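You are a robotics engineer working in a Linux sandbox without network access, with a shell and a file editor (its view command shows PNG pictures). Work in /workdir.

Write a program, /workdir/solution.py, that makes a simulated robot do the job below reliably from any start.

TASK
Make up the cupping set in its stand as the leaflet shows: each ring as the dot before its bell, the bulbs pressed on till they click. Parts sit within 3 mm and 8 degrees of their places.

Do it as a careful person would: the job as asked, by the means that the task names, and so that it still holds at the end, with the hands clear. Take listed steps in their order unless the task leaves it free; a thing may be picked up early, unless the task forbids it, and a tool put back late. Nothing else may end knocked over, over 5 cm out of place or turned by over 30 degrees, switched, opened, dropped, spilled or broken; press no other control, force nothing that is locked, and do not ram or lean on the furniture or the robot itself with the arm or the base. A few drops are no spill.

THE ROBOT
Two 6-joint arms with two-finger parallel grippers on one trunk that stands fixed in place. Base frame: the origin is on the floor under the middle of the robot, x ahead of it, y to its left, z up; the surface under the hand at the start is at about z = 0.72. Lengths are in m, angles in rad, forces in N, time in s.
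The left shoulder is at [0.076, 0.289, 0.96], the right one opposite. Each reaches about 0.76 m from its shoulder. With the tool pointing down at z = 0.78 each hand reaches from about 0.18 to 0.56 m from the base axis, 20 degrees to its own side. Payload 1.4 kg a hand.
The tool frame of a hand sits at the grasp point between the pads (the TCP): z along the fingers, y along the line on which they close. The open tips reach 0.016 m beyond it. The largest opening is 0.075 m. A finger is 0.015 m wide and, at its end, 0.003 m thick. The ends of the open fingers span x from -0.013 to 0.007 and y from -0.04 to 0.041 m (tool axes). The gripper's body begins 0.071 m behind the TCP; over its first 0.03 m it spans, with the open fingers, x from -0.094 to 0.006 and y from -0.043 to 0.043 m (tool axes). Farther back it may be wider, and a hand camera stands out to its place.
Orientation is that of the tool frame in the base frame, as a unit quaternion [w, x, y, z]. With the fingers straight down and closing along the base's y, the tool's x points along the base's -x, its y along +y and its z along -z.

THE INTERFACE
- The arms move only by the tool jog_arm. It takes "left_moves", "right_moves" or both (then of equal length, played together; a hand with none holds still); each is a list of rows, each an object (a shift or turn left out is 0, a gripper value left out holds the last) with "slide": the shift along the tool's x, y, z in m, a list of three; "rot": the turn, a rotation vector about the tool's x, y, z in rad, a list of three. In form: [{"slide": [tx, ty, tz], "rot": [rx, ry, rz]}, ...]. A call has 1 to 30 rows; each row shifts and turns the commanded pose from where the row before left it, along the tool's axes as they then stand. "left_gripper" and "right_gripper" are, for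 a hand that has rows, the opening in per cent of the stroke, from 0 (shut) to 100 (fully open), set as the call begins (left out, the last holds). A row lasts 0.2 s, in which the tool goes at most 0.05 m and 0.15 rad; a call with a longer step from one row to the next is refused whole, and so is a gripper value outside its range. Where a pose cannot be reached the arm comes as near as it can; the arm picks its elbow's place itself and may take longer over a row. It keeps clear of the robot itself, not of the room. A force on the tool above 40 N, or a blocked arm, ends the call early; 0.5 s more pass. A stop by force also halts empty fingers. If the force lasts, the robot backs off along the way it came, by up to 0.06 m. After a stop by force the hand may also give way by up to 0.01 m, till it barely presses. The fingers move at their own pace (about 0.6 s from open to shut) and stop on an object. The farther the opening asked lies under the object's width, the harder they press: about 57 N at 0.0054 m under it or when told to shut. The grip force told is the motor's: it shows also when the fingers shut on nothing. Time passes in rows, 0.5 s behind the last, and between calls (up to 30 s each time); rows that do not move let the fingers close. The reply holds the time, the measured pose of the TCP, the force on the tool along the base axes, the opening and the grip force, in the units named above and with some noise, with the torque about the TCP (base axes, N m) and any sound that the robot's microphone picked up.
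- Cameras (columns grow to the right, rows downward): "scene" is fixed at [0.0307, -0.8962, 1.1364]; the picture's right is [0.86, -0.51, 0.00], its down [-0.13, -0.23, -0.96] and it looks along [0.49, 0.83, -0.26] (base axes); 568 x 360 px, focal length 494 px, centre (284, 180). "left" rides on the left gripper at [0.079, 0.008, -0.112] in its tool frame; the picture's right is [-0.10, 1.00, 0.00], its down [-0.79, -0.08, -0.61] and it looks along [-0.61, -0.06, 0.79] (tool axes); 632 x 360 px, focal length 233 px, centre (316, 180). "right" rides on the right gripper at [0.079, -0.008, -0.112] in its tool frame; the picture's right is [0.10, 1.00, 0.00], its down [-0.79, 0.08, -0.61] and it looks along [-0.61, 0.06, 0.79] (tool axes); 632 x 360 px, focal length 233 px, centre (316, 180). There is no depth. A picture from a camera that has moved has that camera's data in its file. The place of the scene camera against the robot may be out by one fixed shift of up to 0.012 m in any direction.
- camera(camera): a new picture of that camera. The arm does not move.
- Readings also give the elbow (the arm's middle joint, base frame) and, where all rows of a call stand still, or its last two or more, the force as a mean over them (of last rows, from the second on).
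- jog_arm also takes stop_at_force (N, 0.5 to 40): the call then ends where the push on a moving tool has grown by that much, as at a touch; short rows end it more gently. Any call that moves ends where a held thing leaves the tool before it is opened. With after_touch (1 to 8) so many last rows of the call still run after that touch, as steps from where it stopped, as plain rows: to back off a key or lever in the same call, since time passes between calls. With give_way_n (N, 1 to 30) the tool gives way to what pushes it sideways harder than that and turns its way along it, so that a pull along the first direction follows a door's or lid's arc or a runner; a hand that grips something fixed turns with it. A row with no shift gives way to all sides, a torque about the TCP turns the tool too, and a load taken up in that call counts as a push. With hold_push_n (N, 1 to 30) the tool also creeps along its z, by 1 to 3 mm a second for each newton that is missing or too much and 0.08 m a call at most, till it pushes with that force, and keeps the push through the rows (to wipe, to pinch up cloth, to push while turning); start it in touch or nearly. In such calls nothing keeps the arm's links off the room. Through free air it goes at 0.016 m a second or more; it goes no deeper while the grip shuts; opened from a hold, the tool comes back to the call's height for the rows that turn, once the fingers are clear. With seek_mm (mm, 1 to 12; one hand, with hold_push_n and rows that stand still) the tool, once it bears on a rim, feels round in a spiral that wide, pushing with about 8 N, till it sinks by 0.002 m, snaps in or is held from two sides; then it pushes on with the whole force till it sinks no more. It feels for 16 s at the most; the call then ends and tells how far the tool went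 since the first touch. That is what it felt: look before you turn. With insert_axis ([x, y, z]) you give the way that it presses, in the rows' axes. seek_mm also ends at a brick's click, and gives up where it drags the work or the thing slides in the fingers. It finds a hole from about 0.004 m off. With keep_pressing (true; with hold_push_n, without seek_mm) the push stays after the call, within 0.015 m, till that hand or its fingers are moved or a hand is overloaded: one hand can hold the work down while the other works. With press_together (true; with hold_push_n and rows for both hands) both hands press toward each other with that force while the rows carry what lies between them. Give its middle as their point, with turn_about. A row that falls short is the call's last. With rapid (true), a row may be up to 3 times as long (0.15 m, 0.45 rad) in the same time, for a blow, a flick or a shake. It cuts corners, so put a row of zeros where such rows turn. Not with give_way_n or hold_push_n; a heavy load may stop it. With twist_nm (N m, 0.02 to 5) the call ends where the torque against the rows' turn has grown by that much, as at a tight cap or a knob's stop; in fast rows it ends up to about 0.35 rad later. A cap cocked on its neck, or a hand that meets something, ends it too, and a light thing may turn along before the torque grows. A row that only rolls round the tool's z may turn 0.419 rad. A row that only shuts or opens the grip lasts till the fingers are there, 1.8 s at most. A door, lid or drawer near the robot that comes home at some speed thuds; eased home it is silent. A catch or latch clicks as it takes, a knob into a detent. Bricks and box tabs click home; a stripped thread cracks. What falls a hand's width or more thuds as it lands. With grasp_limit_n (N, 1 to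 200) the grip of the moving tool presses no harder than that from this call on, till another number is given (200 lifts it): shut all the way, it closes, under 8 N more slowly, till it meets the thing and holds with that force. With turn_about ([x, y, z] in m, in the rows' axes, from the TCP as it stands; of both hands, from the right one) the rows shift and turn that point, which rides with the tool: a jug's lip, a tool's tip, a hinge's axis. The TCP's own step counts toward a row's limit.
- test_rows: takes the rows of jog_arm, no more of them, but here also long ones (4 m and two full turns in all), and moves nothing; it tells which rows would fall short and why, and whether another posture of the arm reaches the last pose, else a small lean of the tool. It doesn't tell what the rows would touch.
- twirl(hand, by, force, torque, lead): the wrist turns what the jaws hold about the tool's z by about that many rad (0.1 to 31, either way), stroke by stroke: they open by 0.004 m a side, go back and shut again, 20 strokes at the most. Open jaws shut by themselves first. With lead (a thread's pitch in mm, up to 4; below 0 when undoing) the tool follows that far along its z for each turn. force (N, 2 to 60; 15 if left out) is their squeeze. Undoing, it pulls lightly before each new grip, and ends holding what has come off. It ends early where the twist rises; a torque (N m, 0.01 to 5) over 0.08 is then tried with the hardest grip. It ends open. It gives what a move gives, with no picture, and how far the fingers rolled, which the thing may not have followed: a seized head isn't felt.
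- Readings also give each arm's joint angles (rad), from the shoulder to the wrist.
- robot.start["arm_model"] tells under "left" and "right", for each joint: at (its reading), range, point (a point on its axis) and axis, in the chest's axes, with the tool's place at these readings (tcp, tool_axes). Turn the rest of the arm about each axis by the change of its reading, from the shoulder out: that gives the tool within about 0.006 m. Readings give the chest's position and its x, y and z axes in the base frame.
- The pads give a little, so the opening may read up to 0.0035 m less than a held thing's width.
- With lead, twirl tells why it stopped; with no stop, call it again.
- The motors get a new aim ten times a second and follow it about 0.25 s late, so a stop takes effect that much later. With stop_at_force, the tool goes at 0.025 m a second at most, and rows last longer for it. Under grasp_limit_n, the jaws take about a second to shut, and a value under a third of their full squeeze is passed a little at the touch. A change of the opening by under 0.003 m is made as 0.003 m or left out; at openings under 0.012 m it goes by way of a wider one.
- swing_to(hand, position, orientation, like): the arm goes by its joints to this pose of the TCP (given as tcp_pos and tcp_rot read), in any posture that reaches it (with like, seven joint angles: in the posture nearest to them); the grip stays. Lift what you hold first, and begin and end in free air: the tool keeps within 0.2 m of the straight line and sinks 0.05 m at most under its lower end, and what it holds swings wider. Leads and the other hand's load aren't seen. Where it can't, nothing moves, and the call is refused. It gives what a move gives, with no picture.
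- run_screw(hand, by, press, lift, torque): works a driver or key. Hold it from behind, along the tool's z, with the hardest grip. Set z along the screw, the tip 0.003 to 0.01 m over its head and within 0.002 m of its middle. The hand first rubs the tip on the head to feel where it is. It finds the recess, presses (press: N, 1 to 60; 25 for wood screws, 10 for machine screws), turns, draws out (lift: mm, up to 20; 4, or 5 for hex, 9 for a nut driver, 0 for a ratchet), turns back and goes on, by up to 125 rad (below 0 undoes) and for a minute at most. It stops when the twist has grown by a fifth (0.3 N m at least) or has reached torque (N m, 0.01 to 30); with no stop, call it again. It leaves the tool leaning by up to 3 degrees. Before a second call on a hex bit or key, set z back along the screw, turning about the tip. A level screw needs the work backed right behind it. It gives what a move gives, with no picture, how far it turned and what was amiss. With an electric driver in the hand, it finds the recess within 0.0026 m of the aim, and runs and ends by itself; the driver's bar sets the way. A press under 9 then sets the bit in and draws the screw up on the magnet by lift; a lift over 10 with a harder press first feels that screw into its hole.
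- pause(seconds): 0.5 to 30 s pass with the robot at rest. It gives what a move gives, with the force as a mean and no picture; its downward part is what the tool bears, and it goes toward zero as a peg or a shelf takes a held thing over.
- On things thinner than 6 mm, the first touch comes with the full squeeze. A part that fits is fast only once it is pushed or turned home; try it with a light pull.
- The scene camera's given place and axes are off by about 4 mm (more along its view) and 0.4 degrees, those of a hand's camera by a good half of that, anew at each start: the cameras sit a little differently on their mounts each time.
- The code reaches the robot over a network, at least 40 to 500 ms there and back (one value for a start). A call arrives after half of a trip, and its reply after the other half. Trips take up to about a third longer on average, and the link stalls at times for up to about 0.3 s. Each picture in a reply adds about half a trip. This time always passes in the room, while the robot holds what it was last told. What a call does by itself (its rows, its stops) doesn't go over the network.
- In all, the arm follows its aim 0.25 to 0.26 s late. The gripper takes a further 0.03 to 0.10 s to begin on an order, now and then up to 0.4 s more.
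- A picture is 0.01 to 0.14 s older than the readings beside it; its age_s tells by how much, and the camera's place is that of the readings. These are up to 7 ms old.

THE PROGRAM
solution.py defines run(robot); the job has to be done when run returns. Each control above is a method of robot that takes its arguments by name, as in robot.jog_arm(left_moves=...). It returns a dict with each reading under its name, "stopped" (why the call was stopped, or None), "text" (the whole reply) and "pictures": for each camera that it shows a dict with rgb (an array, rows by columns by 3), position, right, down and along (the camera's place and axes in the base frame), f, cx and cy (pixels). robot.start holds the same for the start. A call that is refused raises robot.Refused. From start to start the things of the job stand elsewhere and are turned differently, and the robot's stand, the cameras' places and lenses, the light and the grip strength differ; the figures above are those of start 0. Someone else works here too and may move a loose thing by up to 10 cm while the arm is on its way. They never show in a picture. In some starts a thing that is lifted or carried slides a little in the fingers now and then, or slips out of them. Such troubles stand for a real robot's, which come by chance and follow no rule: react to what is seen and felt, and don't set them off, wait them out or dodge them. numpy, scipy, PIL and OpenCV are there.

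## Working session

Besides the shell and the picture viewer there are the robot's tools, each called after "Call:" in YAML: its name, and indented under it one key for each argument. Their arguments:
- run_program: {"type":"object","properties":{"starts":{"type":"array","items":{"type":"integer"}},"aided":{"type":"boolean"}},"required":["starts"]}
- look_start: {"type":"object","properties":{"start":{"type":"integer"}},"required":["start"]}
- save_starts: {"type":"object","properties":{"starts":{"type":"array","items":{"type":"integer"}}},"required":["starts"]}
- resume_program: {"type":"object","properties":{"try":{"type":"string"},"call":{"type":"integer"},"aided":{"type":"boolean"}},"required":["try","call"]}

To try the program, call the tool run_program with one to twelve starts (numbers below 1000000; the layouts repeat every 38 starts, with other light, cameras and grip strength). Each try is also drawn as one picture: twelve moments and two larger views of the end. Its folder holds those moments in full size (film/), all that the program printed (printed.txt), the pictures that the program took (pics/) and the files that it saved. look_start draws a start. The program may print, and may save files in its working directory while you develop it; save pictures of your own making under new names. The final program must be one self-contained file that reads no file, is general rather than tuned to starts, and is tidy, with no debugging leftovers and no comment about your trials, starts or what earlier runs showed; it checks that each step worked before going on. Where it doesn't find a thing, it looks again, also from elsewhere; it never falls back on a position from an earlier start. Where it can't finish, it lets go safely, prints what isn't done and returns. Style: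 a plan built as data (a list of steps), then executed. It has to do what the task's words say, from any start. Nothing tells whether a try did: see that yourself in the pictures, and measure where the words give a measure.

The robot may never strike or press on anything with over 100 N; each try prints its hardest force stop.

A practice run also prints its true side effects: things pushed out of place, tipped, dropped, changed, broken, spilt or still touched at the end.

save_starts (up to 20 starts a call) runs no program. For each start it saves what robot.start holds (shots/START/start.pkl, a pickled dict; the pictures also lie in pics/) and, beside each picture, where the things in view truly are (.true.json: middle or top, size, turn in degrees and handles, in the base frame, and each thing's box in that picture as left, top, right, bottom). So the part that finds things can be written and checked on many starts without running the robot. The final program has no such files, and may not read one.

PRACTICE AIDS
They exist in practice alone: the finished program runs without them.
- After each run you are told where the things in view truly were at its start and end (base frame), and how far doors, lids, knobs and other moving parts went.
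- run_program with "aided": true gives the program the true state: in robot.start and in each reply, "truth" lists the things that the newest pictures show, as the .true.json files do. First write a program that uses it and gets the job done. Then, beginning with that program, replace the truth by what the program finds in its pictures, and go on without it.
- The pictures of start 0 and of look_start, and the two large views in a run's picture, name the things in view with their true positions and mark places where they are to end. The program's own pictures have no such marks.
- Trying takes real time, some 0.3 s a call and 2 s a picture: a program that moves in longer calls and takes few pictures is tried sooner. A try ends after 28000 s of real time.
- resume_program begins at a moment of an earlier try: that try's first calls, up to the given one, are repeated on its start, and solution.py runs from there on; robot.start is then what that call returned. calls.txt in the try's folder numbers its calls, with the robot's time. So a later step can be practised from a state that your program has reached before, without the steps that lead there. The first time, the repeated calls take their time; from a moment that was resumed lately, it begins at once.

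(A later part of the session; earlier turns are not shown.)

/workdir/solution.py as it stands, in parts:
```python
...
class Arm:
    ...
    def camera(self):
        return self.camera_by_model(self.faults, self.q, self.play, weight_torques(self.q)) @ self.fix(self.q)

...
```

View /workdir/tmp/a.png

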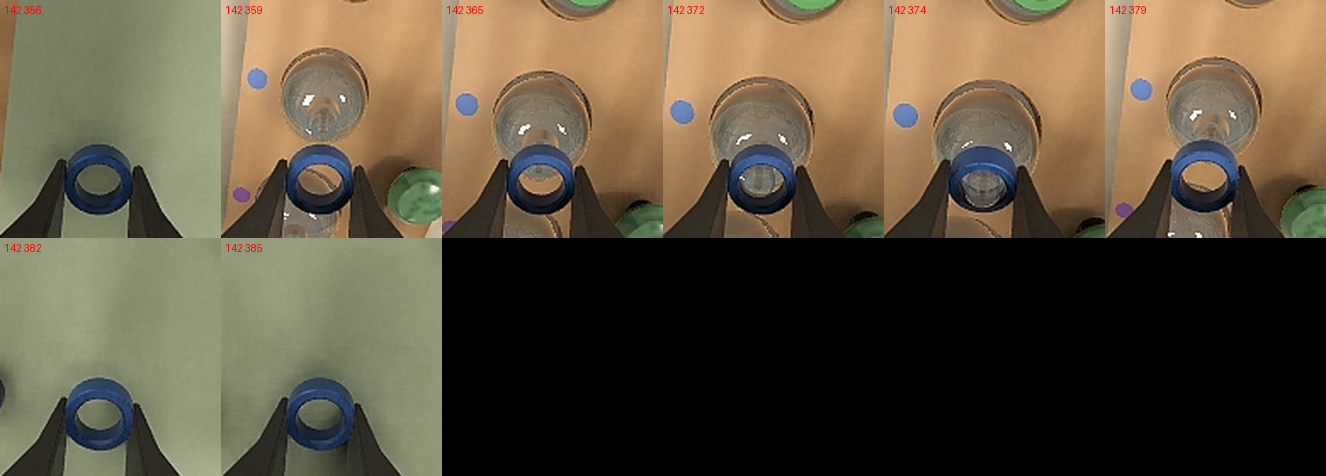

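```bash
cd /workdir && wc -l src/*.py && cat src/g_job.py
```

```text
   155 src/a_geom.py
   226 src/b_pic.py
    99 src/c_parts.py
   358 src/c_sight.py
   135 src/d_hand.py
   286 src/e_arm.py
   297 src/f_plan.py
   472 src/g_job.py
   142 src/h_steps.py
  2170 total
# ---------------------------------------------------------------- looking, taking and putting

# From where the left hand looks for the stand: x and y from its arm's base, heading and tilt.
OVERVIEWS = (.32, -.2, -.2, .4), (.3, -.22, -.5, .45), (.36, -.15, -.1, .5), (.3, -.1, -.3, .3)
# Ever wider searches: the points that the left hand looks at, the ground that is searched, and the spare spots.
SURVEYS = ((((-.04, .03), (-.21, .09), (-.16, .27), (.02, .24), (.11, .17), (.11, .04)), (-.33, .17, -.42, .345), 2),
           (((-.28, .04), (-.28, .22), (-.12, .13), (-.04, .32), (.08, .30), (.06, .09)), (-.38, .18, -.42, .42), 3),
           (((-.3, .38), (-.22, .5), (-.12, .42), (-.02, .55), (.08, .42), (.1, .52)), (-.38, .2, -.62, .62), 6))
ABOVE_ALL = .87
# Shifts towards the camera's side and across its view, by which a place is felt for.
TRIES = np.array([(0, 0), (0, 0), (0, 1), (0, -1), (-1, 0), (1, 0), (0, 0), (-2, 0), (2, 0), (0, 0), (1, 1), (1, -1)])
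PRESSING_SQUEEZE = 45
SEATED, TOO_DEEP = .0035, .005  # how far over and under its place a part may seem to bear
SNUG = .0115  # the last of the way onto a bell, on which a ring or bulb fits closely


def note(*words):
    pass


def nearest_spin(P, hold, tool):
    """The pose of the fingers on a part at P, in this hold, that is turned least from `tool`."""
    tools = P @ pose(turn(2, np.arange(0, 360, .25) * DEG)) @ hold
    return tools[np.argmax(np.einsum("nij,ij->n", tools[:, :3, :3], tool[:3, :3]))]


class Worker:
    def __init__(self, robot):
        self.world = World([Part(shape) for shape in [BOTTLE, MUSHROOM] + BELLS + RINGS + [BULB] * len(BELLS)])
        self.arms = [Arm(robot, side) for side in SIDES]
        self.arm = self.arms[1]  # the one at work; the other is parked
        self.held = self.hold = self.in_hand = None
        self.origin = None  # the place from which the held part was taken
        self.glimpses = []  # the last looks at it: the opening, the way down in the tool frame, and marks on it
        self.wary = True  # whether any part that isn't in its place is a reason to look at all of them again

    # -- getting about

    def go(self, q, **options):
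        arm = self.arm
        if np.isnan(q).any():
            raise Setback("a pose is out of reach")
        points, radii = hand_balls(max(arm.width, options.get("opening", 0)))
        if self.held:
            own, own_radii = self.held.shape.balls()
            points, radii = np.vstack([points, carry(self.in_hand, own)]), np.r_[radii, own_radii]
        path = joint_path([arm.q, q]) if arm.base is None else route(self.world.but(self.held), arm, q, (points, radii))
        arm.travel(path, rest=1, **options)

    def park(self):
        self.go(backward(tool_pose((.22, .11 * SIDES[self.arm.side], .01), 0, .15)))

    def use(self, arm):
        if arm is not self.arm:
            self.park()
            self.arm = arm

    def lift(self, height):
        self.arm.lead = np.zeros(6)
        q = raised(self.arm, self.arm.q, self.arm.tool()[2, 3] + height)
        self.arm.jog([forward(q)], step=.012, rest=1)

    # -- looking

    def look(self, touching=False):
        arm, world = self.arm, self.world
        view = arm.picture(world.stand)
        if arm.base is None and not arm.find_stand(view):
            return None
        if self.held:
            self.held.pose = arm.tool() @ self.in_hand
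        hidden = view.hidden.copy()
        for part in world.but().parts:
            for skin in part.shape.skins:
                view.paint(hidden, carry(part.pose, skin), 4)
        seen = arm.locate(view, hidden, touching)
        for part in world.parts:
            if part.place:
                part.pose = view.stand @ inv(world.stand) @ part.pose
        jump, world.stand = norm(difference(view.stand, world.stand) * np.repeat([1, .1], 3)), view.stand
        white = board_colour(view)
        if white is not None:
            arm.white = white if arm.white is None else .8 * arm.white + .2 * white
        sort_colours(view, arm.white if arm.white is not None else USUAL_BOARD)
        if self.held and self.held.shape is BULB:
            self.go_by_ring(view)
        note("look", view, seen, touching)
        if jump > .02:
            raise Setback("the stand has been moved")
        return view

    def go_by_ring(self, view):
        """Close over a bell, its ring tells better than the stand where the held bulb is."""
        self.held.pose = self.arm.tool() @ self.in_hand
        information = np.diag(np.array([.001, .001, .002, .005, .005, .005]) ** -2)
        for part in self.world.parts:
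            if part.place and part.shape.bore and norm(part.middle() - self.held.pose[:3, 3]) < .036:
                sights = [masked(view, part, self.world.parts)]
                P, _, fitting, _ = fit_part(part.shape, part.pose, sights, information, (.005, .004, .003, .002, .0015))
                note("  ring", (part.pose - P)[:3, 3] * 1000, fitting)
                if fitting > 12:
                    self.arm.correct((part.pose - P)[:3, 3])
                    view.camera = self.arm.camera()

    def look_at(self, point, views=(), lowest=0.0, opening=0.0):
        """A picture of a point, unlike the given ones; none if the arm at work can't get a view of it."""
        q = viewpoint(self.world, self.arm, point, [view.camera[:3, 3] for view in views], lowest)
        if q is None:
            return []
        self.go(q, opening=opening)
        return [self.look()]

    def get_bearings(self):
        """Finds the stand with the arm at work, from one of several places."""
        s = SIDES[self.arm.side]
        for x, y, heading, tilt in OVERVIEWS:
            self.go(backward(tool_pose((x, y * s, .01), heading * s, tilt)), opening=0)
            view = self.look()
            if view:
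                return view
        raise Setback("the stand can't be seen")

    def survey(self, points):
        """Pictures of these points and of their mirror images, each by the hand on its side."""
        views = []
        for arm in sorted(self.arms, key=lambda a: a is not self.arm):
            self.use(arm)
            fingers, first = [], arm.base is None
            if first:
                views.append(self.get_bearings())
            for k, (x, y) in enumerate(points):
                point = np.array([x, y * SIDES[arm.side], BOARD_Z])
                new = self.look_at(point, views[-1:], ABOVE_ALL, FULL_OPENING if first and k < 3 else 0)
                views += new
                fingers += [(view, arm.width) for view in new if arm.width > .07]
            if first and fingers:
                arm.hand_eye = fit_fingers(fingers, MOUNTS[arm.side])
        return views

    def take_stock(self, guesses=()):
        """Finds all loose parts anew, also where the guesses have them. Returns the pictures."""
        placed = [part for part in self.world.parts if part.place]
        loose_parts = [part for part in self.world.parts if not part.place]
        views, guesses = [], list(guesses)
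        for points, box, spare in SURVEYS:
            views += self.survey(points)
            guesses += [Part(part.shape, part.pose) for part in loose_parts if part.pose is not None]
            for part in loose_parts:
                part.pose = None
            find_parts(loose_parts, placed, views, guesses, box, spare, SURE)
            lost = [part for part in loose_parts if part.pose is None]
            find_parts(lost, self.world.but().parts, views, (), box, 5 * spare, SURE + .1)
            note("stock", loose_parts)
            if all(part.pose is not None for part in loose_parts):
                break
        return views

    def first_look(self):
        """Parks one arm to make room for the other, and takes stock."""
        for _ in range(2):
            with contextlib.suppress(Setback):
                self.use(self.arms[0])
                return self.take_stock()
        raise Setback("the stand and its parts can't be made out")

    def check_loose_parts(self, view):
        """Makes sure that the loose parts which the view should show plainly are still there."""
        shifts = level_grid((-.004, .005, -.004, .005), .002).reshape(-1, 3)
        for part in self.world.but().parts:
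            if self.wary and not part.place and norm(part.middle() - view.camera[:3, 3]) < .33:
                values, shares = contrasts(part.shape, view, part.pose, shifts, masked(view, part, self.world.parts)[1])
                if shares.min() > .6 and (values / shares).max() < CLEAR:
                    self.wary = False
                    raise Setback(f"the {part.shape.name} has been moved")

    def refit(self, part, views, search=False):
        """Follows a loose part in new pictures, of which the last counts most. With `search`, it may have rolled."""
        sights = [masked(view, part, self.world.parts) for view in views]
        if not search and clarity(part.shape, part.pose, sights[-1:])[1] < .2:
            return
        for view in views[:-1]:
            view.blur = .002
        P, score = fit_resting(part.shape, part.pose, sights, .004 if search else .0015)
        for start in likeliest_poses(part.shape, part.middle(), views) if search else ():
            other, other_score = fit_resting(part.shape, start, sights)
            if other_score > score + .08 / len(views):
                P, score = other, other_score
        clear, share = clarity(part.shape, P, sights[-1:])
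        note("refit", part, P, score * 100, 100, (clear, share))
        if share > .3 and min(score, 2 * clear) < CLEAR:
            raise Setback(f"the {part.shape.name} isn't where it was")
        part.pose = P

    def look_in_hand(self):
        """Sees how the part sits between the fingers, in which it may have slid or turned."""
        arm, part = self.arm, self.held
        view = self.look()
        self.check_grip()
        tool, sight = arm.tool(), masked(view, part, self.world.parts)
        P = tool @ self.in_hand
        self.glimpses = [glimpse for glimpse in self.glimpses[-3:] if abs(glimpse[0] - arm.width) < .003]
        if self.glimpses:
            ways = np.array([-UP, tool[:3, :3] @ self.glimpses[-1][1], tool[:3, 2]])
            marks, pivot = np.vstack([glimpse[2] for glimpse in self.glimpses]), carry(P, self.hold.grip[None])[0]
            P = slipped_pose(part.shape, P, marks, *sight, pivot, tool[:3, 1], ways)
        part.pose = settled_pose(part.shape, P, sight, tool, self.hold.grip, arm.width)
        self.glimpses.append((arm.width, -tool[2, :3], marks_on(part.shape, part.pose, *sight)))
        self.in_hand = inv(tool) @ part.pose
        note("held", part, part.pose, 0, 0, clarity(part.shape, part.pose, [sight]))

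    def check_grip(self):
        part = self.held
        if self.hold.width - self.arm.width > part.shape.give + .004:
            self.held = None
            raise Setback(f"the {part.shape.name} has left the fingers")

    def astray(self, part, views):
        """Where a part seems to be, if the views show that it doesn't sit in its place; else None."""
        P, depth = part.pose, part.place.depth
        sights = [masked(view, part, self.world.parts) for view in views]
        starts = [P, shifted(P, UP * depth / 2), shifted(P, UP * depth)]
        starts += [moved(starts[1], P[:3, 3], np.r_[0, 0, 0, 12 * DEG * axis]) for axis in circle(4)]
        fits, information = [], loose(.003, .08)
        for k, start in enumerate(starts):
            found, _, fitting, in_sight = fit_part(part.shape, start, sights, information, (.004, .003, .002, .0015))
            fits.append((match(part.shape, found, sights, fitting, in_sight) - .06 * (k > 0), found))
        score, found = max(fits, key=lambda fit: fit[0])
        clear, share = clarity(part.shape, found, sights)
        note("placed", part, found, score * 100, fits[0][0] * 100, (clear, share))
        missing = max(score, clear) < CLEAR
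        askew = norm(Part(part.shape, found).middle() - part.middle()) > .004 or found[2, 2] < np.cos(10 * DEG)
        fast = any(other.clicked and norm((other.pose - P)[:2, 3]) < .01 for other in self.world.parts)
        return found if share > .4 and (missing or askew and not fast) else None

    def check_placed(self, part, views):
        """Makes sure that a part sits in its place. In doubt it is looked at from other sides."""
        if not views or self.astray(part, views) is None:
            return
        for _ in range(2):
            views = views + self.look_at(part.middle(), views, opening=FULL_OPENING)
        found = self.astray(part, views)
        if found is not None:
            part.pose, part.place, part.clicked = found, None, False
            raise Setback(f"the {part.shape.name} doesn't sit in its place")

    def check_stand(self, views):
        for part in self.world.parts:
            if part.place:
                self.check_placed(part, best_views(views, part.middle(), 4))

    # -- taking

    def grasp(self, transfer, squeeze):
        """Shuts the fingers on the part. Returns False instead if it lies otherwise than was planned for."""
        arm, part, hold, tool = transfer.arm, transfer.part, transfer.hold, transfer.take
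        planned, opening = Part(part.shape, part.pose), opening_for(self.world.but(part), tool, hold.width)

        def room(tool):
            return self.world.but(part).room_at(arm, arm.joints_for(tool), hand_balls(opening))

        def as_planned():
            turned = angle_between(part.pose[:3, 2], planned.pose[:3, 2])
            return norm(part.middle() - planned.middle()) < .006 and turned < .25

        enough = min(room(tool), .009) - .003
        self.use(arm)
        views = self.look_at(part.middle(), opening=FULL_OPENING)
        if views and part.place:
            self.check_placed(part, views)
        elif views:
            self.check_loose_parts(views[0])
            self.refit(part, views, search=True)
            if not as_planned():  # one view may deceive
                views += self.look_at(part.middle(), views, opening=FULL_OPENING)
                part.pose = planned.pose
                self.refit(part, views, search=True)
        tool = nearest_spin(part.pose, hold.tool, tool)
        if not (as_planned() and room(tool) > enough):
            return False
        self.go(raised(arm, arm.joints_for(tool), tool[2, 3] + .06), opening=min(opening + .01, FULL_OPENING))
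        for heights in ((LIFT,), (.02, .004)):
            for height in heights:
                arm.edge_to(drawn_back(tool, height), step=.012, opening=opening)
            views.append(self.look())
            if not part.place:
                self.refit(part, views)
            following = nearest_spin(part.pose, hold.tool, tool)
            tool = following if room(following) > enough else pose(tool[:3, :3], following[:3, 3])
        arm.settle(tool, .0012, .0015)
        note("at", arm.miss(tool) * 1000)
        if norm(arm.miss(tool)) > .004:
            raise Setback(f"the fingers don't get round the {part.shape.name}")
        arm.jog([], opening=0, rest=5, grasp_limit_n=squeeze)
        note("shut", arm.width, hold.width, arm.reply[arm.side + "_grip_force"], inv(arm.tool()) @ part.pose)
        if not -.002 < hold.width - arm.width < part.shape.give:
            raise Setback(f"the fingers missed the {part.shape.name}")
        return True

    def take(self, transfer):
        part = transfer.part
        if not self.grasp(transfer, part.shape.squeeze):
            return False
        self.held, self.hold, self.in_hand = part, transfer.hold, inv(self.arm.tool()) @ part.pose
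        self.origin, self.glimpses = Place(part.pose), []
        self.look_in_hand()
        self.lift(LIFT)
        self.look_in_hand()
        return True

    def release(self, part, width):
        self.arm.jog([], opening=opening_for(self.world.but(part), self.arm.tool(), width), rest=3)
        self.held = None
        self.lift(LIFT)

    # -- putting

    def height_over(self, goal):
        return -self.arm.miss(goal(0), self.in_hand[:3, 3])[2]

    def push(self, tool, force, step=.002):
        """Leads the fingers towards a pose, and has the held part's foot push with this force."""
        arm = self.arm
        arm.jog([arm.led(arm.leaning(arm.aim_for(tool), force, self.in_hand[:3, 3]))], step=step, rest=1)
        self.look(touching=True)

    def hover(self, tool):
        """Brings the held part to where `tool(0)` has it, as exactly as may be."""
        self.arm.edge_to(tool(.006), step=.005)
        self.look_in_hand()
        self.arm.edge_to(tool(.002), step=.005)
        self.arm.settle(tool(0), .0008, .003, self.in_hand[:3, 3], 3)

    def lower(self, goal, height):
        """Lowers the held part from over this height till it bears on something. Returns its drift on the way."""
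        self.hover(lambda rise: goal(height + .004 + rise))
        self.arm.edge_to(goal(height - .001), 0, step=.002, rest=1)
        drift = np.clip(self.arm.miss(goal(0), self.in_hand[:3, 3]), -.002, .002) * (-1, -1, 0)
        self.push(goal(self.height_over(goal)), -1.5 * UP)
        for _ in range(5):
            before = self.height_over(goal)
            self.push(goal(before), -3 * UP)
            if not -TOO_DEEP < self.height_over(goal) < before - .001:
                break
        return drift

    def slide_in(self, goal, depth):
        """Lands the tipped part just beyond its hole, draws it back till its low edge catches, and rights it.

        Returns how far it has slid past its aim."""
        def leaning(height, beyond):
            return tipped(goal(height), carry(goal(height), self.in_hand[None, :3, 3])[0], beyond)

        radius = self.held.shape.profile[0, 1]
        self.hover(lambda rise: leaning(depth + radius * TIP + .003 + rise, BEYOND))
        back = towards_camera(self.arm.tool()) * (2.4 if radius > .01 else 1.7)
        self.arm.edge_to(leaning(depth - .001, BEYOND), 0, step=.002)
        self.push(leaning(depth - .001, BEYOND), -.8 * UP)
        note("  landed", self.arm.miss(goal(depth), self.in_hand[:3, 3]) * 1000)
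        self.push(leaning(depth - .002, 0), back - 1.2 * UP)
        note("  drawn", self.arm.miss(goal(depth), self.in_hand[:3, 3]) * 1000)
        self.push(goal(self.height_over(goal) - .001), back / 2 - 2 * UP, .003)
        for _ in range(4):
            before = self.height_over(goal)
            self.push(goal(before), -5 * UP, .004)
            note("  pushed", self.arm.miss(goal(0), self.in_hand[:3, 3]) * 1000)
            if not .002 < self.height_over(goal) < min(before - .001, depth - .003):
                break
        return unit(back) * np.clip(-self.arm.miss(goal(0), self.in_hand[:3, 3]) @ unit(back), -.002, .006)

    def put(self, place, leave):
        """Brings the held part to a place, feels its way in, and lets go of it there."""
        arm, part = self.arm, self.held
        shift, drifts, arm.clicked = np.zeros(3), [np.zeros(3)], False

        def goal(height):
            return shifted(nearest_spin(self.world.where(place), inv(self.in_hand), leave), UP * height + shift)

        self.go(raised(arm, arm.joints_for(leave), leave[2, 3] + place.depth + .03), step=.035)
        self.look_in_hand()
        arm.edge_to(goal(place.depth + .016), step=.008)
        if place.depth > SNUG and not place.hole:
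            arm.settle(goal(place.depth + .004), .001, .003, self.in_hand[:3, 3], 4)
        stuck = min(place.depth, SNUG)
        for back, across in TRIES[:5] * .002 if place.hole else TRIES * .001:
            way = towards_camera(arm.tool())
            shift = back * way + across * np.cross(UP, way) - np.mean(drifts, 0) * .7
            drifts.append(self.slide_in(goal, place.depth) if place.hole else self.lower(goal, stuck))
            note("  drift", drifts[-1] * 1000)
            stuck = self.height_over(goal)
            note("  bears", arm.miss(goal(0), self.in_hand[:3, 3]) * 1000)
            arm.edge_to(goal(stuck), 0, step=.006)
            if stuck < -TOO_DEEP and place.depth and not arm.clicked:
                raise Setback(f"there is nothing under the {part.shape.name}")
            if stuck < SEATED + .001 * (part.shape is BULB) or arm.clicked or not place.depth:
                break
            stuck = place.depth if place.hole else min(stuck, place.depth)
            arm.edge_to(goal(stuck + .012), 0, step=.005)
        else:
            raise Setback(f"the {part.shape.name} doesn't go in")
        if part.shape is BULB and place.depth and not (arm.clicked or neck_shows(self.look(touching=True), part.pose)):
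            raise Setback("the bulb has gone down behind its bell")
        part.place, part.pose = place if place.depth else None, self.world.where(place)
        part.clicked = arm.clicked and part.shape is BULB
        self.release(part, self.hold.width)
        view = self.look()
        self.lift(.025)
        if part.place:
            self.check_placed(part, [view])
        self.wary = True

    def move(self, transfer):
        note("=====", transfer)
        if self.take(transfer):
            self.put(transfer.place, transfer.leave)

    def press(self, transfer):
        """Takes hold of a part in its place and presses it down, ever harder, till it clicks."""
        note("=====", transfer)
        arm, part = transfer.arm, transfer.part
        arm.clicked = False
        if not self.grasp(transfer, PRESSING_SQUEEZE):
            return
        q, foot = arm.q, in_frame(arm.tool(), part.pose[:3, 3])
        try:
            for force in range(8, HARDEST_PUSH + 1, 3):
                command = arm.led(arm.leaning(q, -force * UP, foot))
                if arm.clicked or norm(command[:3, 3] - forward(q)[:3, 3]) > MOST_GIVE:
                    break
                arm.jog([command], step=.005, rest=1)
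                note("  press", force, (arm.tool_at(arm.q) - arm.tool_at(q))[:3, 3] * 1000, np.array(arm.reply[arm.side + "_contact_force"]), arm.width)
            arm.jog([arm.led(q)], step=.008, rest=1)
        finally:
            part.clicked = arm.clicked
        self.release(part, transfer.hold.width)
        view = self.look()
        self.lift(.025)
        self.check_placed(part, [view])
        if not part.clicked:
            raise Setback(f"the {part.shape.name} doesn't click")

    # -- after a setback

    def set_down(self):
        """Puts the held part on the ground: upright if may be, else as it is held or where it came from."""
        part, world = self.held, self.world.but(self.held)
        hold = Hold(inv(self.in_hand), self.hold.grip, self.hold.width)
        places = [(0, place) for place in free_places(world, part.shape, np.eye(3), part.middle(), 8)]
        places += [(3, place) for place in free_places(world, part.shape, part.pose[:3, :3], part.middle(), 4)]
        options = []
        for dislike, place in places + [(1, self.origin)]:
            (leave,), (cost,) = reach(world, self.arm, part, place, [hold])
            options.append((cost + dislike, place, leave))
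        cost, place, leave = min(options, key=lambda option: option[0])
        if not np.isfinite(cost):
            raise Setback(f"there is no place for the {part.shape.name}")
        self.put(place, leave)

    def free_hand(self):
        """Sets down what the hand still holds, and lifts the open hand clear."""
        for _ in range(3):
            with contextlib.suppress(Setback):
                if self.held:
                    self.arm.jog([], rest=5)
                    self.check_grip()
                    self.lift(.04)
                    self.look_in_hand()
                    self.set_down()
        if self.held:
            points = carry(self.arm.tool() @ self.in_hand, self.held.shape.skin)
            with contextlib.suppress(Setback):
                self.lift(-(points[:, 2] - ground(points, self.world.stand)).min())
        self.release(self.held, max(self.arm.width, .036))
```

```bash
cd /workdir && sed -n '428,456p' runs/037_start145/calls.txt | paste - - - - ; cat src/c_parts.py; cat solution_wrapper.py; cat src/h_steps.py
```

```text
428 789.4 s jog_arm	429 813.0 s jog_arm	430 813.2 s camera	431 817.5 s jog_arm
432 818.8 s jog_arm	433 819.0 s camera	434 820.4 s jog_arm	435 821.5 s jog_arm
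436 821.8 s camera	437 822.9 s jog_arm	438 823.9 s jog_arm	439 824.9 s jog_arm
440 825.8 s jog_arm	441 826.8 s jog_arm	442 827.7 s jog_arm	443 828.7 s jog_arm
444 829.6 s jog_arm	445 830.6 s jog_arm	446 831.5 s jog_arm	447 838.1 s jog_arm
448 839.6 s jog_arm	449 841.6 s jog_arm	450 848.3 s jog_arm	451 849.5 s jog_arm
452 849.8 s camera	453 855.2 s jog_arm	454 855.4 s camera	455 859.0 s jog_arm
456 859.2 s camera			
# ---------------------------------------------------------------- the parts
# Every part is a body of revolution. Its frame sits in the middle of its foot, with z along its axis.

@dataclass
class Grip:
    """Where the fingers may take a part, in mm, and by how many degrees they close off square to its axis."""
    height: float
    radius: float
    cost: float = 0
    skew: float = 0
    firm: bool = True  # enough to fit it to its place, and not only to shift it on the ground


@dataclass(eq=False)
class Shape:
    name: str
    look: str
    pieces: list  # convex pieces, each a list of (height, radius) in mm
    grips: list
    squeeze: float  # N
    give: float = .004  # by how much the opening may read less than its width
    rests: tuple = (90,)  # the tilts at which it can lie on level ground, in degrees
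    swing: float = 30  # by how many degrees it may turn in the fingers between two looks
    bore: float = 0.0  # radius of a hole right through it
    blank: tuple = ()  # ranges of height that don't have its look

    def __post_init__(self):
        self.pieces = [np.array(p, float) / 1000 for p in self.pieces]
        self.skins = [(p[:, None, 1:] * circle(40) + p[:, None, :1] * UP).reshape(-1, 3) for p in self.pieces]
        self.skin = np.vstack(self.skins)
        self.profile = np.vstack(self.pieces)
        self.height, self.radius = self.profile.max(0)
        solid = np.zeros((600, 400), np.uint8)  # half millimetres, from 0.1 m under the foot
        for p in self.pieces:
            corners = np.vstack([(p[0, 0], 0), p, (p[-1, 0], 0)])[:, ::-1] * 2000 + (0, 200)
            cv2.fillPoly(solid, [corners.round().astype(np.int32)], 1)
        outer, inner = (cv2.distanceTransform(m, cv2.DIST_L2, 5) for m in (1 - solid, solid))
        self.distances = (outer - np.maximum(inner - 1, 0)) / 2000

    def distance(self, P, points):
        local = in_frame(P, points)
        rows = np.clip(local[..., 2] * 2000 + 200.5, 0, 599).astype(int)
        return self.distances[rows, np.minimum(np.hypot(local[..., 0], local[..., 1]) * 2000 + .5, 399).astype(int)]

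    def balls(self):
        z = np.arange(.002, self.height, .006)
        return z[:, None] * UP, np.interp(z, *self.profile[np.argsort(self.profile[:, 0], kind="stable")].T)


def bell(name, radius):
    r = radius * 1000
    dome = [(22 + 20 * np.sin(a), 7.7 + (r - 7.7) * np.cos(a)) for a in np.arange(0, 91, 15) * DEG]
    return Shape(name + " bell", "glass", [[(0, r)] + dome, [(40, 7.7), (51, 7.7)], [(51, 6), (62, 6)]],
                 [Grip(15, r), Grip(52, 7.7, 1, firm=False)], 35, rests=tuple(range(90, 125)), blank=((.0015, .006),))


def ring(colour):
    return Shape(colour + " ring", colour, [[(0, 12.3), (10, 12.3)]],
                 [Grip(5, 12.3), Grip(6.7, 12.3, .9)], 5, bore=.0083)


BOTTLE = Shape("oil bottle", "brown", [[(0, 14), (2.5, 16), (57, 16), (63, 13), (68, 9)], [(68, 10.7), (86, 10.7)]],
               [Grip(77, 10.7), Grip(48, 16)], 35, blank=((.012, .050), (.067, .1)))
MUSHROOM = Shape("mushroom", "jade", [[(0, 6.5), (34, 6.5)],
                                      [(33, 10), (36, 17), (39, 18.8), (44, 16.6), (48, 11), (50, 4)]],
                 [Grip(39, 18.8), Grip(15, 6.5, 2, firm=False)]
                 + [Grip(39, 17.7, 2, skew, firm=False) for skew in (-20, 20)], 50, rests=(73,))
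BULB = Shape("bulb", "pink", [[(0, 10.5), (15, 10.5)],
                              [(29 - 18 * np.cos(a), 18 * np.sin(a)) for a in np.arange(30, 181, 15) * DEG]],
             [Grip(29, 18)] + [Grip(23.5, 23.5, 2, skew, firm=False) for skew in (-90, 90)], 20,
             give=.012, rests=(75, 113), swing=5)
BELLS = [bell(name, r) for name, r in zip(("tiny", "small", "medium", "large"), BELL_RADII)]
RINGS = [ring(colour) for colour in ("yellow", "green", "blue", "purple")]


@dataclass(eq=False)
class Place:
    """Where a part's foot is to go: on the ground, or `depth` into or onto something on the stand, in its frame."""
    pose: np.ndarray
    depth: float = 0.0
    hole: bool = False


@dataclass(eq=False)
class Part:
    shape: Shape
    pose: np.ndarray = None  # None while it is lost
    place: Place = None  # None while it is loose
    clicked: bool = False

    def middle(self):
        return self.pose[:3, 3] + self.pose[:3, 2] * self.shape.height / 2

    def overlaps(self, other):
        """Whether its middle lies in the other part, unless it is a ring round that part's neck."""
        threaded = self.shape.bore and other.shape in BELLS and in_frame(other.pose, self.middle())[2] > .04
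        return not threaded and other.shape.distance(other.pose, self.middle()) < .005


import sys; sys.path.insert(0,'/workdir')
import main,dev
def run(robot): dev.run_logged(main,robot)
# ---------------------------------------------------------------- the plan

RING_HEIGHT, BULB_HEIGHT = .040, .0505  # over the bell's foot
MOST_MOVES, MOST_SETBACKS = 70, 12
TROUBLE = Setback, ValueError  # a fit that breaks down raises the latter


@dataclass(eq=False)
class Step:
    """Put a part of this shape in this place, or press it home there. A stage's steps may be taken in any order."""
    stage: int
    action: str
    name: str
    shape: Shape
    place: Place

    def part(self, world):
        return next((part for part in world.parts if part.place is self.place), None)

    def done(self, world):
        part = self.part(world)
        return part is not None and (part.clicked or self.action == "put")


def ring_order(views):
    """For each seat, the ring that has the colour of its dot."""
    scores = np.zeros((4, 4))
    for view, (i, y), (k, ring) in itertools.product(views, enumerate(SEAT_Y), enumerate(RINGS)):
        pixels = view.project(carry(view.stand, (DOT_X, y, STAND_Z) + .002 * circle(6)))
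        scores[i, k] += np.mean(view.sample(evidence(view, ring.look), pixels) * view.open_at(pixels))
    return [RINGS[k] for k in linear_sum_assignment(-scores)[1]]


def make_plan(rings):
    def in_hole(x, y, depth):
        return Place(pose(p=(x, y, STAND_Z - depth)), depth, hole=True)

    def on_bell(bell, y, height):
        return Place(pose(p=(SEAT_X, y, STAND_Z - SEAT_DEPTH + height)), bell.height - height)

    plan = [Step(1, "put", "the oil bottle in its hole", BOTTLE, in_hole(*BOTTLE_HOLE[:2], .016)),
            Step(2, "put", "the mushroom in its hole", MUSHROOM, in_hole(*MUSHROOM_HOLE[:2], .015))]
    for bell, ring, y in zip(BELLS, rings, SEAT_Y):
        top = on_bell(bell, y, BULB_HEIGHT)
        plan += [Step(3, "put", f"the {bell.name} in its seat", bell, in_hole(SEAT_X, y, SEAT_DEPTH)),
                 Step(4, "put", f"the {ring.name} on the {bell.name}", ring, on_bell(bell, y, RING_HEIGHT)),
                 Step(5, "put", f"a bulb on the {bell.name}", BULB, top),
                 Step(6, "press", f"the bulb on the {bell.name} till it clicks", BULB, top)]
    return sorted(plan, key=lambda step: step.stage)


def early_move(world, arms, steps):
    """A move to make first, if a part behind the stand will be hard to get at once others stand in their holes."""
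    pairs = [(part, step.place) for step in steps if step.place.hole
             for part in world.but().parts if part.shape is step.shape and not part.place]
    for part, place in pairs:
        if part.shape is not steps[0].shape and part.middle()[0] > STAND[0]:
            ahead = [BOTTLE] if part.shape is MUSHROOM else [BOTTLE, MUSHROOM] + BELLS
            others = [(p, at) for p, at in pairs if p is not part and p.shape in ahead]
            later = world.but(*[p for p, _ in others])
            later.parts += [Part(p.shape, world.where(at), at) for p, at in others]
            then = transfers(later, arms, part, [place])[0].cost
            if then > AWKWARD:
                first, cost = detour(world, later, arms, part, place)
                if cost < then - .5:
                    return first
    return None


def putting_move(world, arms, steps):
    """The move that does the easiest of these steps, or makes it easier."""
    parts = [p for p in world.but().parts if not p.place and any(p.shape is step.shape for step in steps)]
    options, costs = {}, np.full((len(parts), len(steps)), 1000.0)
    for i, part in enumerate(parts):
        fitting = [k for k, step in enumerate(steps) if step.shape is part.shape]
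        for k, transfer in zip(fitting, transfers(world, arms, part, [steps[k].place for k in fitting])):
            options[i, k], costs[i, k] = transfer, min(transfer.cost, 20)
    pairs = [pair for pair in zip(*linear_sum_assignment(costs)) if pair in options]
    if not pairs:
        raise Setback(f"the {steps[0].shape.name} can't be found")
    pair = min(pairs, key=lambda pair: costs[pair])
    return options[pair] if costs[pair] < AWKWARD else easier_move(world, arms, options[pair])


def next_move(worker, left):
    """What to do next about the steps that are left, and how."""
    world, arms = worker.world, worker.arms
    steps = [step for step in left if step.stage == left[0].stage]
    if steps[0].action == "press":
        moves = [pressing_move(world, arms, step.part(world)) for step in steps]
        action, transfer = worker.press, min(moves, key=lambda t: t.cost + 2 * (t.arm is not worker.arm))
    else:
        early = early_move(world, arms, left) if steps[0].stage < 3 else None
        action, transfer = worker.move, early or putting_move(world, arms, steps)
    if not np.isfinite(transfer.cost):
        raise Setback(f"the {transfer.part.shape.name} can't be reached")
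    return action, transfer


def execute(worker, plan):
    """Works through the plan. After a setback the hand is freed and everything is looked at anew."""
    world, setbacks, upset = worker.world, 0, False
    for _ in range(MOST_MOVES):
        transfer = None
        try:
            if upset:
                worker.free_hand()
                vacant = [Part(s.shape, world.where(s.place)) for s in plan if s.action == "put" and not s.done(world)]
                worker.check_stand(worker.take_stock(vacant))
                upset = False
            left = [step for step in plan if not step.done(world)]
            if not left:
                worker.check_stand(worker.survey([(SEAT_X, .03)]))
                return
            action, transfer = next_move(worker, left)
            action(transfer)
        except TROUBLE as setback:
            note("SETBACK", str(setback))
            print("setback:", setback)
            if transfer:
                world.mishaps.append((transfer.arm, transfer.leave if worker.held else transfer.take))
            setbacks, upset = setbacks + 1, True
            if setbacks > MOST_SETBACKS:
                break
    if upset:
        worker.free_hand()


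def run(robot):
    worker, plan = Worker(robot), []
    try:
        plan = make_plan(ring_order(worker.first_look()))
        execute(worker, plan)
    except TROUBLE as setback:
        print("can't go on:", setback)
    with contextlib.suppress(Setback):
        worker.park()
    for step in plan:
        if not step.done(worker.world):
            print("not done:", step.action, step.name)
    if not plan:
        print("not done: any part of the cupping set")
```

```bash
cd /workdir && cat src/e_arm.py
```

```text
# ---------------------------------------------------------------- an arm and where it truly is

SIDES = {"left": 1, "right": -1}
MOUNTS = {"left": from_twist((.07941, .00773, -.11245, -.4967, -.54725, 1.60191)),
          "right": from_twist((.07934, -.00782, -.11152, -.53367, -.48385, 1.41544))}

# The faults of an arm: shift and turn of its base, joint offsets, shift and turn of the camera on
# the hand, sag per torque and play of each joint, and how far it falls short when stretched.
# Their usual values and their spreads:
FAULT_USUAL = np.r_[np.zeros(18), 0, .0005, .0005, .008, .024, 0, .0019, .0002, .0002, .0002, .0005, .0004, 0]
FAULT_SPREAD = np.r_[.05, .05, .008, .015, .02, .08, 1e-4, .015, .015, .045, .03, .05, [.0025] * 3, [.003] * 3,
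                     1e-5, .0004, .0007, .001, .004, 1e-5, .0004, .0003, .0003, .0003, .0005, .0005, .1]
SHORTFALL = np.array([0, -.55, 1, -.5, 0, 0])
PLAY_WIDTH = .002
# The robot's own body in the frame of an arm's chain, and a few balls that stand for the hand.
PEDESTAL, PEDESTAL_Z, COLUMN = (-1, .115, -1, 1), -.085, .06
HAND_BULK = np.array([(87, 0, -121, 25), (-44, 0, -150, 34), (-84, 0, -78, 35),
                      (0, 0, 0, 40), (-44, 0, -210, 34)]) / 1000
GRAZING = .06  # from less than this height over the stand, its top can't be seen well
FLEX = np.diag(np.repeat([.003, .015], 3) ** 2)  # what a push on the hand adds to the covariance of its pose


def stretch(q):
    return np.maximum(0, -.72 - q[..., 2:3])


def unmodelled(q):
    """The covariance of what the faults leave unexplained of the camera's pose."""
    return np.diag(np.repeat([.00045 + .005 * stretch(q)[0], .0008 + .008 * stretch(q)[0]], 3) ** 2)


CLICK = "snap"  # what the microphone tells of a bulb that goes home


class Setback(Exception):
    """Something went otherwise than planned, so the robot has to look again."""


class Arm:
    """Moves one arm, and learns from pictures of the stand how its readings differ from the truth."""

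    def __init__(self, robot, side):
        self.robot, self.side = robot, side
        self.home = pose(p=(.06, .3 * SIDES[side], .96))
        self.base = None  # the chain's base in the world frame, once the stand has been found
        self.faults, self.doubt = FAULT_USUAL.copy(), np.diag(FAULT_SPREAD ** 2)
        self.sightings = []
        self.last_fix = None
        self.hand_eye = MOUNTS[side]  # the camera in the frame of the fingers
        self.play, self.lead, self.q = np.zeros(6), np.zeros(6), None
        self.white = None
        self.clicked = False
        self.read(robot.start)
        self.command = forward(self.q)

    def read(self, reply):
        s = SIDES[self.side]
        q = np.array(reply[self.side + "_joint angles"])[[0, 1, 3, 4, 5, 6]]
        q = (q - np.array([0, 0, 1, 1, 1, 0]) * np.pi / 2) * (-s, 1, 1, 1, s, s)
        self.refine(q, pose(forward(q)[:3, :3], reply[self.side + "_tcp_pos"] - self.home[:3, 3]))
        self.width = reply[self.side + "_width"]
        self.clicked |= CLICK in reply["text"]
        self.reply = reply

    def refine(self, q, reading):
        """Takes the joint angles near `q` that give this reading of the tool's pose."""
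        for _ in range(2):
            J = jacobian(q)
            q = q + np.linalg.solve(J.T @ J + 1e-5 * np.eye(6), J.T @ difference(reading, forward(q)))
        if self.q is not None:
            self.play = np.clip(self.play + (q - self.q) / PLAY_WIDTH, -1, 1)
        self.q = q

    # -- the model

    def camera_by_model(self, faults, q, play, torques):
        true_q = q + faults[6:12] + faults[18:24] * torques - faults[24:30] * play + faults[30] * stretch(q) * SHORTFALL
        return self.base @ from_twist(faults[:6]) @ forward(true_q) @ from_twist(faults[12:18]) @ MOUNTS[self.side]

    def fix(self, q):
        """What the last picture showed beyond the model; it fades with the distance from there."""
        if self.last_fix is None:
            return np.eye(4)
        return from_twist(self.last_fix[1] * np.exp(-(norm(q - self.last_fix[0]) / .4) ** 2))

    def camera(self):
        return self.camera_by_model(self.faults, self.q, self.play, weight_torques(self.q)) @ self.fix(self.q)

    def correct(self, shift):
        """Takes the hand to be this much off the place where it was thought to be."""
        self.last_fix = self.q, to_twist(self.fix(self.q) @ inv(self.camera()) @ shifted(self.camera(), shift))

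    def tool(self):
        return self.camera() @ inv(self.hand_eye)

    def tool_at(self, q):
        return self.camera_by_model(self.faults, q, 0, weight_torques(q)) @ inv(self.hand_eye)

    def wrist_at(self, q):
        """The pose that the fingers would have with the last two joints straight."""
        return self.tool_at(np.where(np.arange(6) < 4, q, -self.faults[6:12]))

    def joints_for(self, tools):
        """The joint readings at which the fingers truly have these poses; NaN where out of reach."""
        flange = self.hand_eye @ inv(from_twist(self.faults[12:18]) @ MOUNTS[self.side])
        true_q = backward(inv(self.base @ from_twist(self.faults[:6])) @ tools @ flange)
        q = true_q - self.faults[6:12] - self.faults[18:24] * weight_torques(true_q)
        return q - self.faults[30] / (1 - self.faults[30]) * stretch(q) * SHORTFALL

    def slack(self, q):
        """How far the joints stay from their ends, the elbow from being stretched and the hand from the robot."""
        both = np.stack([q, q + self.faults[6:12]])
        ends = np.minimum(both - LOW, HIGH - both).min((0, -1))
        points = carry(forward(q), HAND_BULK[:, :3])
        body = np.minimum(box_distance(PEDESTAL, PEDESTAL_Z, points), norm(points[..., :2]) - COLUMN) - HAND_BULK[:, 3]
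        return np.nan_to_num(np.minimum.reduce([ends, (both[..., 2].min(0) + 1.1) / 2, 5 * body.min(-1)]), nan=-1)

    def misfits(self, faults, sightings):
        q, play, torques, seen = (np.array([s[k] for s in sightings]) for k in range(4))
        T = inv(seen) @ self.camera_by_model(faults, q, play, torques)
        return np.hstack([T[:, :3, 3], Rotation.from_matrix(T[:, :3, :3]).as_rotvec()])

    def slopes(self, sightings):
        now = self.misfits(self.faults, sightings)
        changed = [self.misfits(self.faults + 1e-6 * e, sightings) for e in np.eye(len(self.faults))]
        return now, np.moveaxis(np.array(changed) - now, 0, -1) / 1e-6

    def learn(self):
        for _ in range(2):
            misfit, J = self.slopes(self.sightings)
            W = np.array([s[4] for s in self.sightings])
            W = W / (1 + np.einsum("ni,nij,nj->n", misfit, W, misfit) / 30)[:, None, None] if _ else W
            H = np.einsum("nia,nij,njb->ab", J, W, J) + np.diag(FAULT_SPREAD ** -2)
            pull = np.einsum("nia,nij,nj->a", J, W, misfit) + (self.faults - FAULT_USUAL) / FAULT_SPREAD ** 2
            self.doubt = inv(H)
            self.faults = self.faults - self.doubt @ pull

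    def picture(self, stand):
        reply = self.robot.camera(camera=self.side)
        picture = reply["pictures"][self.side]
        self.clicked |= CLICK in reply["text"]
        axes = Rotation.from_matrix(np.array([picture[k] for k in ("right", "down", "along")]).T).as_matrix()
        given = pose(axes, picture["position"])
        self.refine(self.q, inv(self.home) @ given @ inv(MOUNTS[self.side]))
        view = View(picture, self.hand_eye, stand)
        for piece in hand_outline(self.width):
            view.paint(view.hidden, piece, 4)
        view.camera = given if self.base is None else self.camera()
        return view

    def find_stand(self, view):
        """Looks for the stand all over the first picture, and so places the arm in the world."""
        given, spread = view.camera, np.diag(np.repeat([.03, .06], 3) ** 2)
        guesses = stand_candidates(view, (.53, 0), .3, np.arange(-20, 21, 5) * DEG, np.arange(-.1, .11, .05))
        fits = [track_stand(view, guess, spread, (14, 10, 7, 4, 2, 2)) for guess in guesses]
        seen = max(fits, key=lambda fit: fit.fitting)
        if not seen.good() or seen.fitting < 150:
            return False
        offset = seen.camera @ inv(given)
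        level = turn(2, np.arctan2(offset[1, 0], offset[0, 0]))
        self.base = pose(level, (seen.camera[:3, 3] - level @ given[:3, 3]) * (1, 1, 0)) @ self.home
        self.take_sighting(view, seen, spread, None)
        return True

    def locate(self, view, hidden, touching):
        """Corrects the view's poses, and the arm's model, by the edges of the stand and the board in it.

        Where they aren't as expected, the stand has slid or been moved, or the model is worse than thought."""
        state = (self.q, self.play, weight_torques(self.q))
        guess = self.camera_by_model(self.faults, *state)
        J = self.slopes([state + (guess,)])[1][0]
        usual = J @ self.doubt @ J.T + unmodelled(self.q) + FLEX * touching
        explanations = []

        def explain(penalty, spread, slide=1e-6, stand=None):
            shift, angle = np.sqrt(np.trace(spread[:3, :3])), np.sqrt(np.trace(spread[3:, 3:]))
            reaches = [r for r in (14, 10, 7, 5) if r < 1.5 * view.f * ((shift + slide) / .25 + angle)] + [3, 2]
            seen = track_stand(view, guess, spread, reaches, hidden, stand, slide)
            change = to_twist(inv(guess) @ seen.camera)
            score = seen.fitting - change @ np.linalg.solve(spread, change) / 2 - penalty
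            explanations.append((score * seen.good(), seen))

        def explained(share):
            return touching or any(score > seen.in_sight * share - 10 for score, seen in explanations)

        explain(0, usual)
        if not explained(.9) and guess[2, 3] > STAND_Z + GRAZING:
            explain(10, usual, .008)
            explain(12, usual, .004, np.eye(4))
        if not explained(.9):
            explain(15, 25 * usual)
        if not explained(.7) and view.open_at(view.project(level_grid(STAND, .02, STAND_Z))).mean() > .8:
            for camera in stand_candidates(view, (0, 0), .12, np.arange(-36, 37, 6) * DEG, (0,)):
                explain(40, usual, .012, view.camera @ inv(camera))
        seen = max(explanations, key=lambda e: e[0])[1]
        self.last_fix = None
        if seen.good() and touching:
            self.last_fix = self.q, to_twist(inv(guess) @ seen.camera)
        elif seen.good():
            self.take_sighting(view, seen, usual, hidden)
        view.camera = self.camera()
        return seen

    def take_sighting(self, view, seen, spread, hidden):
        seen = track_stand(view, seen.camera, 400 * spread, (2,), hidden, seen.stand)
        weight = inv(inv(seen.information + 1e-6 * inv(spread)) + unmodelled(self.q))
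        self.sightings = self.sightings[:10] + self.sightings[10:][-50:]
        self.sightings.append((self.q, self.play, weight_torques(self.q), seen.camera, weight))
        self.learn()
        self.last_fix = self.q, unmodelled(self.q) @ weight @ to_twist(inv(self.camera()) @ seen.camera)
        view.camera, view.stand = self.camera(), seen.stand

    # -- moves

    def jog(self, commands, step=.045, opening=None, rest=0, **options):
        """Leads the commanded pose through these poses, as far as the arm can follow."""
        rows = []
        for goal in commands:
            v = to_twist(inv(self.command) @ goal)
            count = int(max(norm(v[:3]) / step, norm(v[3:]) / min(.14, 4 * step))) + 1
            path = [self.command @ from_twist(v * k / count) for k in range(count + 1)]
            moves = [to_twist(inv(a) @ b) for a, b in zip(path, path[1:])]
            rows += [{"slide": m[:3].tolist(), "rot": m[3:].tolist()} for m in moves]
            self.command = goal
        rows += [{"slide": [0, 0, 0]}] * rest
        if opening is not None:
            options[self.side + "_gripper"] = float(np.clip(opening / FULL_OPENING, 0, 1) * 100)
        for first in range(0, len(rows), 30):
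            try:
                self.read(self.robot.jog_arm(**{self.side + "_moves": rows[first:first + 30]}, **options))
                stopped = self.reply["stopped"]
            except self.robot.Refused as refusal:
                stopped = f"a move was refused: {refusal}"
            if stopped or "out of reach" in self.reply["text"]:
                self.stay()
                if stopped:
                    raise Setback(stopped)
                break

    def stay(self):
        """Commands the pose that the arm has come to, so that the command is known again after a stop."""
        self.command, self.lead = forward(self.q), np.zeros(6)
        at, turned, joints = (list(self.reply[self.side + key]) for key in ("_tcp_pos", "_tcp_rot", "_joint angles"))
        with contextlib.suppress(self.robot.Refused):
            self.read(self.robot.swing_to(hand=self.side, position=at, orientation=turned, like=joints))

    def travel(self, path, **options):
        """Moves through these joint angles."""
        self.lead = np.zeros(6)
        self.jog(forward(path[1:]), **options)

    def aim_for(self, goal):
        q = self.q + self.joints_for(goal) - self.joints_for(self.tool())
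        if np.isnan(q).any() or norm(self.miss(goal)) > .09:
            raise Setback("a pose is out of reach")
        return q

    def led(self, q):
        T = forward(q)
        return moved(T, T[:3, 3], self.lead)

    def edge_to(self, goal, gain=.6, **options):
        """A short straight move of the fingers to a true pose. It learns by how much the arm trails."""
        q = self.aim_for(goal)
        self.jog([self.led(q)], **options)
        limit = np.repeat([.012, .04], 3)
        self.lead = np.clip(self.lead + gain * difference(forward(q), forward(self.q)), -limit, limit)

    def miss(self, goal, point=np.zeros(3)):
        """How far a point that rides with the fingers is from where this pose has it."""
        return carry(goal, point[None])[0] - carry(self.tool(), point[None])[0]

    def settle(self, goal, sideways, upright, point=np.zeros(3), tries=10):
        for _ in range(tries):
            miss = self.miss(goal, point)
            if norm(miss[:2]) < sideways and abs(miss[2]) < upright:
                break
            self.edge_to(goal)

    def leaning(self, q, push, point=np.zeros(3)):
        """The joint command under which the soft arm stays at q and pushes with this force at a point of the hand."""
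        frames = chain(q)
        at = carry(frames[-1], point[None])[..., 0, :]
        torques = np.stack([np.sum(np.cross(at - F[..., :3, 3], push) * F[..., :3, a], -1)
                            for F, a in zip(frames, JOINT_AXES)], -1)
        return q + torques * (1 / STIFFNESS + self.faults[18:24])
```

```bash
cd /workdir && cat > e43.py <<'EOF'
import numpy as np
def show(tag, r):
    print(tag, 't', r.get('time'), 'pos', r.get('right_tcp_pos'), 'F', r.get('right_contact_force'), 'w', r.get('right_width'), 'g', r.get('right_grip_force'), r.get('stopped'))
def run(robot):
    from scipy.spatial.transform import Rotation
    r = robot.start
    show('start', r)
    print(r['text'][:600])
    w, x, y, z = r['right_tcp_rot']
    R = Rotation.from_quat([x, y, z, w]).as_matrix()
    print(np.round(R, 2))
    c = robot.camera(camera='right')
    print([t for t in c.get('truth', []) if 'ring' in str(t)][:2])
    up = R.T @ np.array([0, 0, 1.0])
    for k in range(8):
        r = robot.jog_arm(right_moves=[{'slide': (up * .002).tolist()}] + [{'slide': [0, 0, 0]}] * 4)
        show('up %d' % (2 * k + 2), r)
        if k in (3, 7):
            robot.camera(camera='right')
EOF
cp e43.py solution.py; ls runs/037_start145/pics | awk -F_ '$1>425 && $1<460' | paste -s
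```

```text
428_left.json	428_left.png	433_right.json	433_right.png	435_right.json	435_right.png	438_right.json	438_right.png	441_right.json	441_right.png	445_right.json	445_right.png	447_right.json	447_right.png	449_right.json	449_right.png	456_right.json	456_right.png
```

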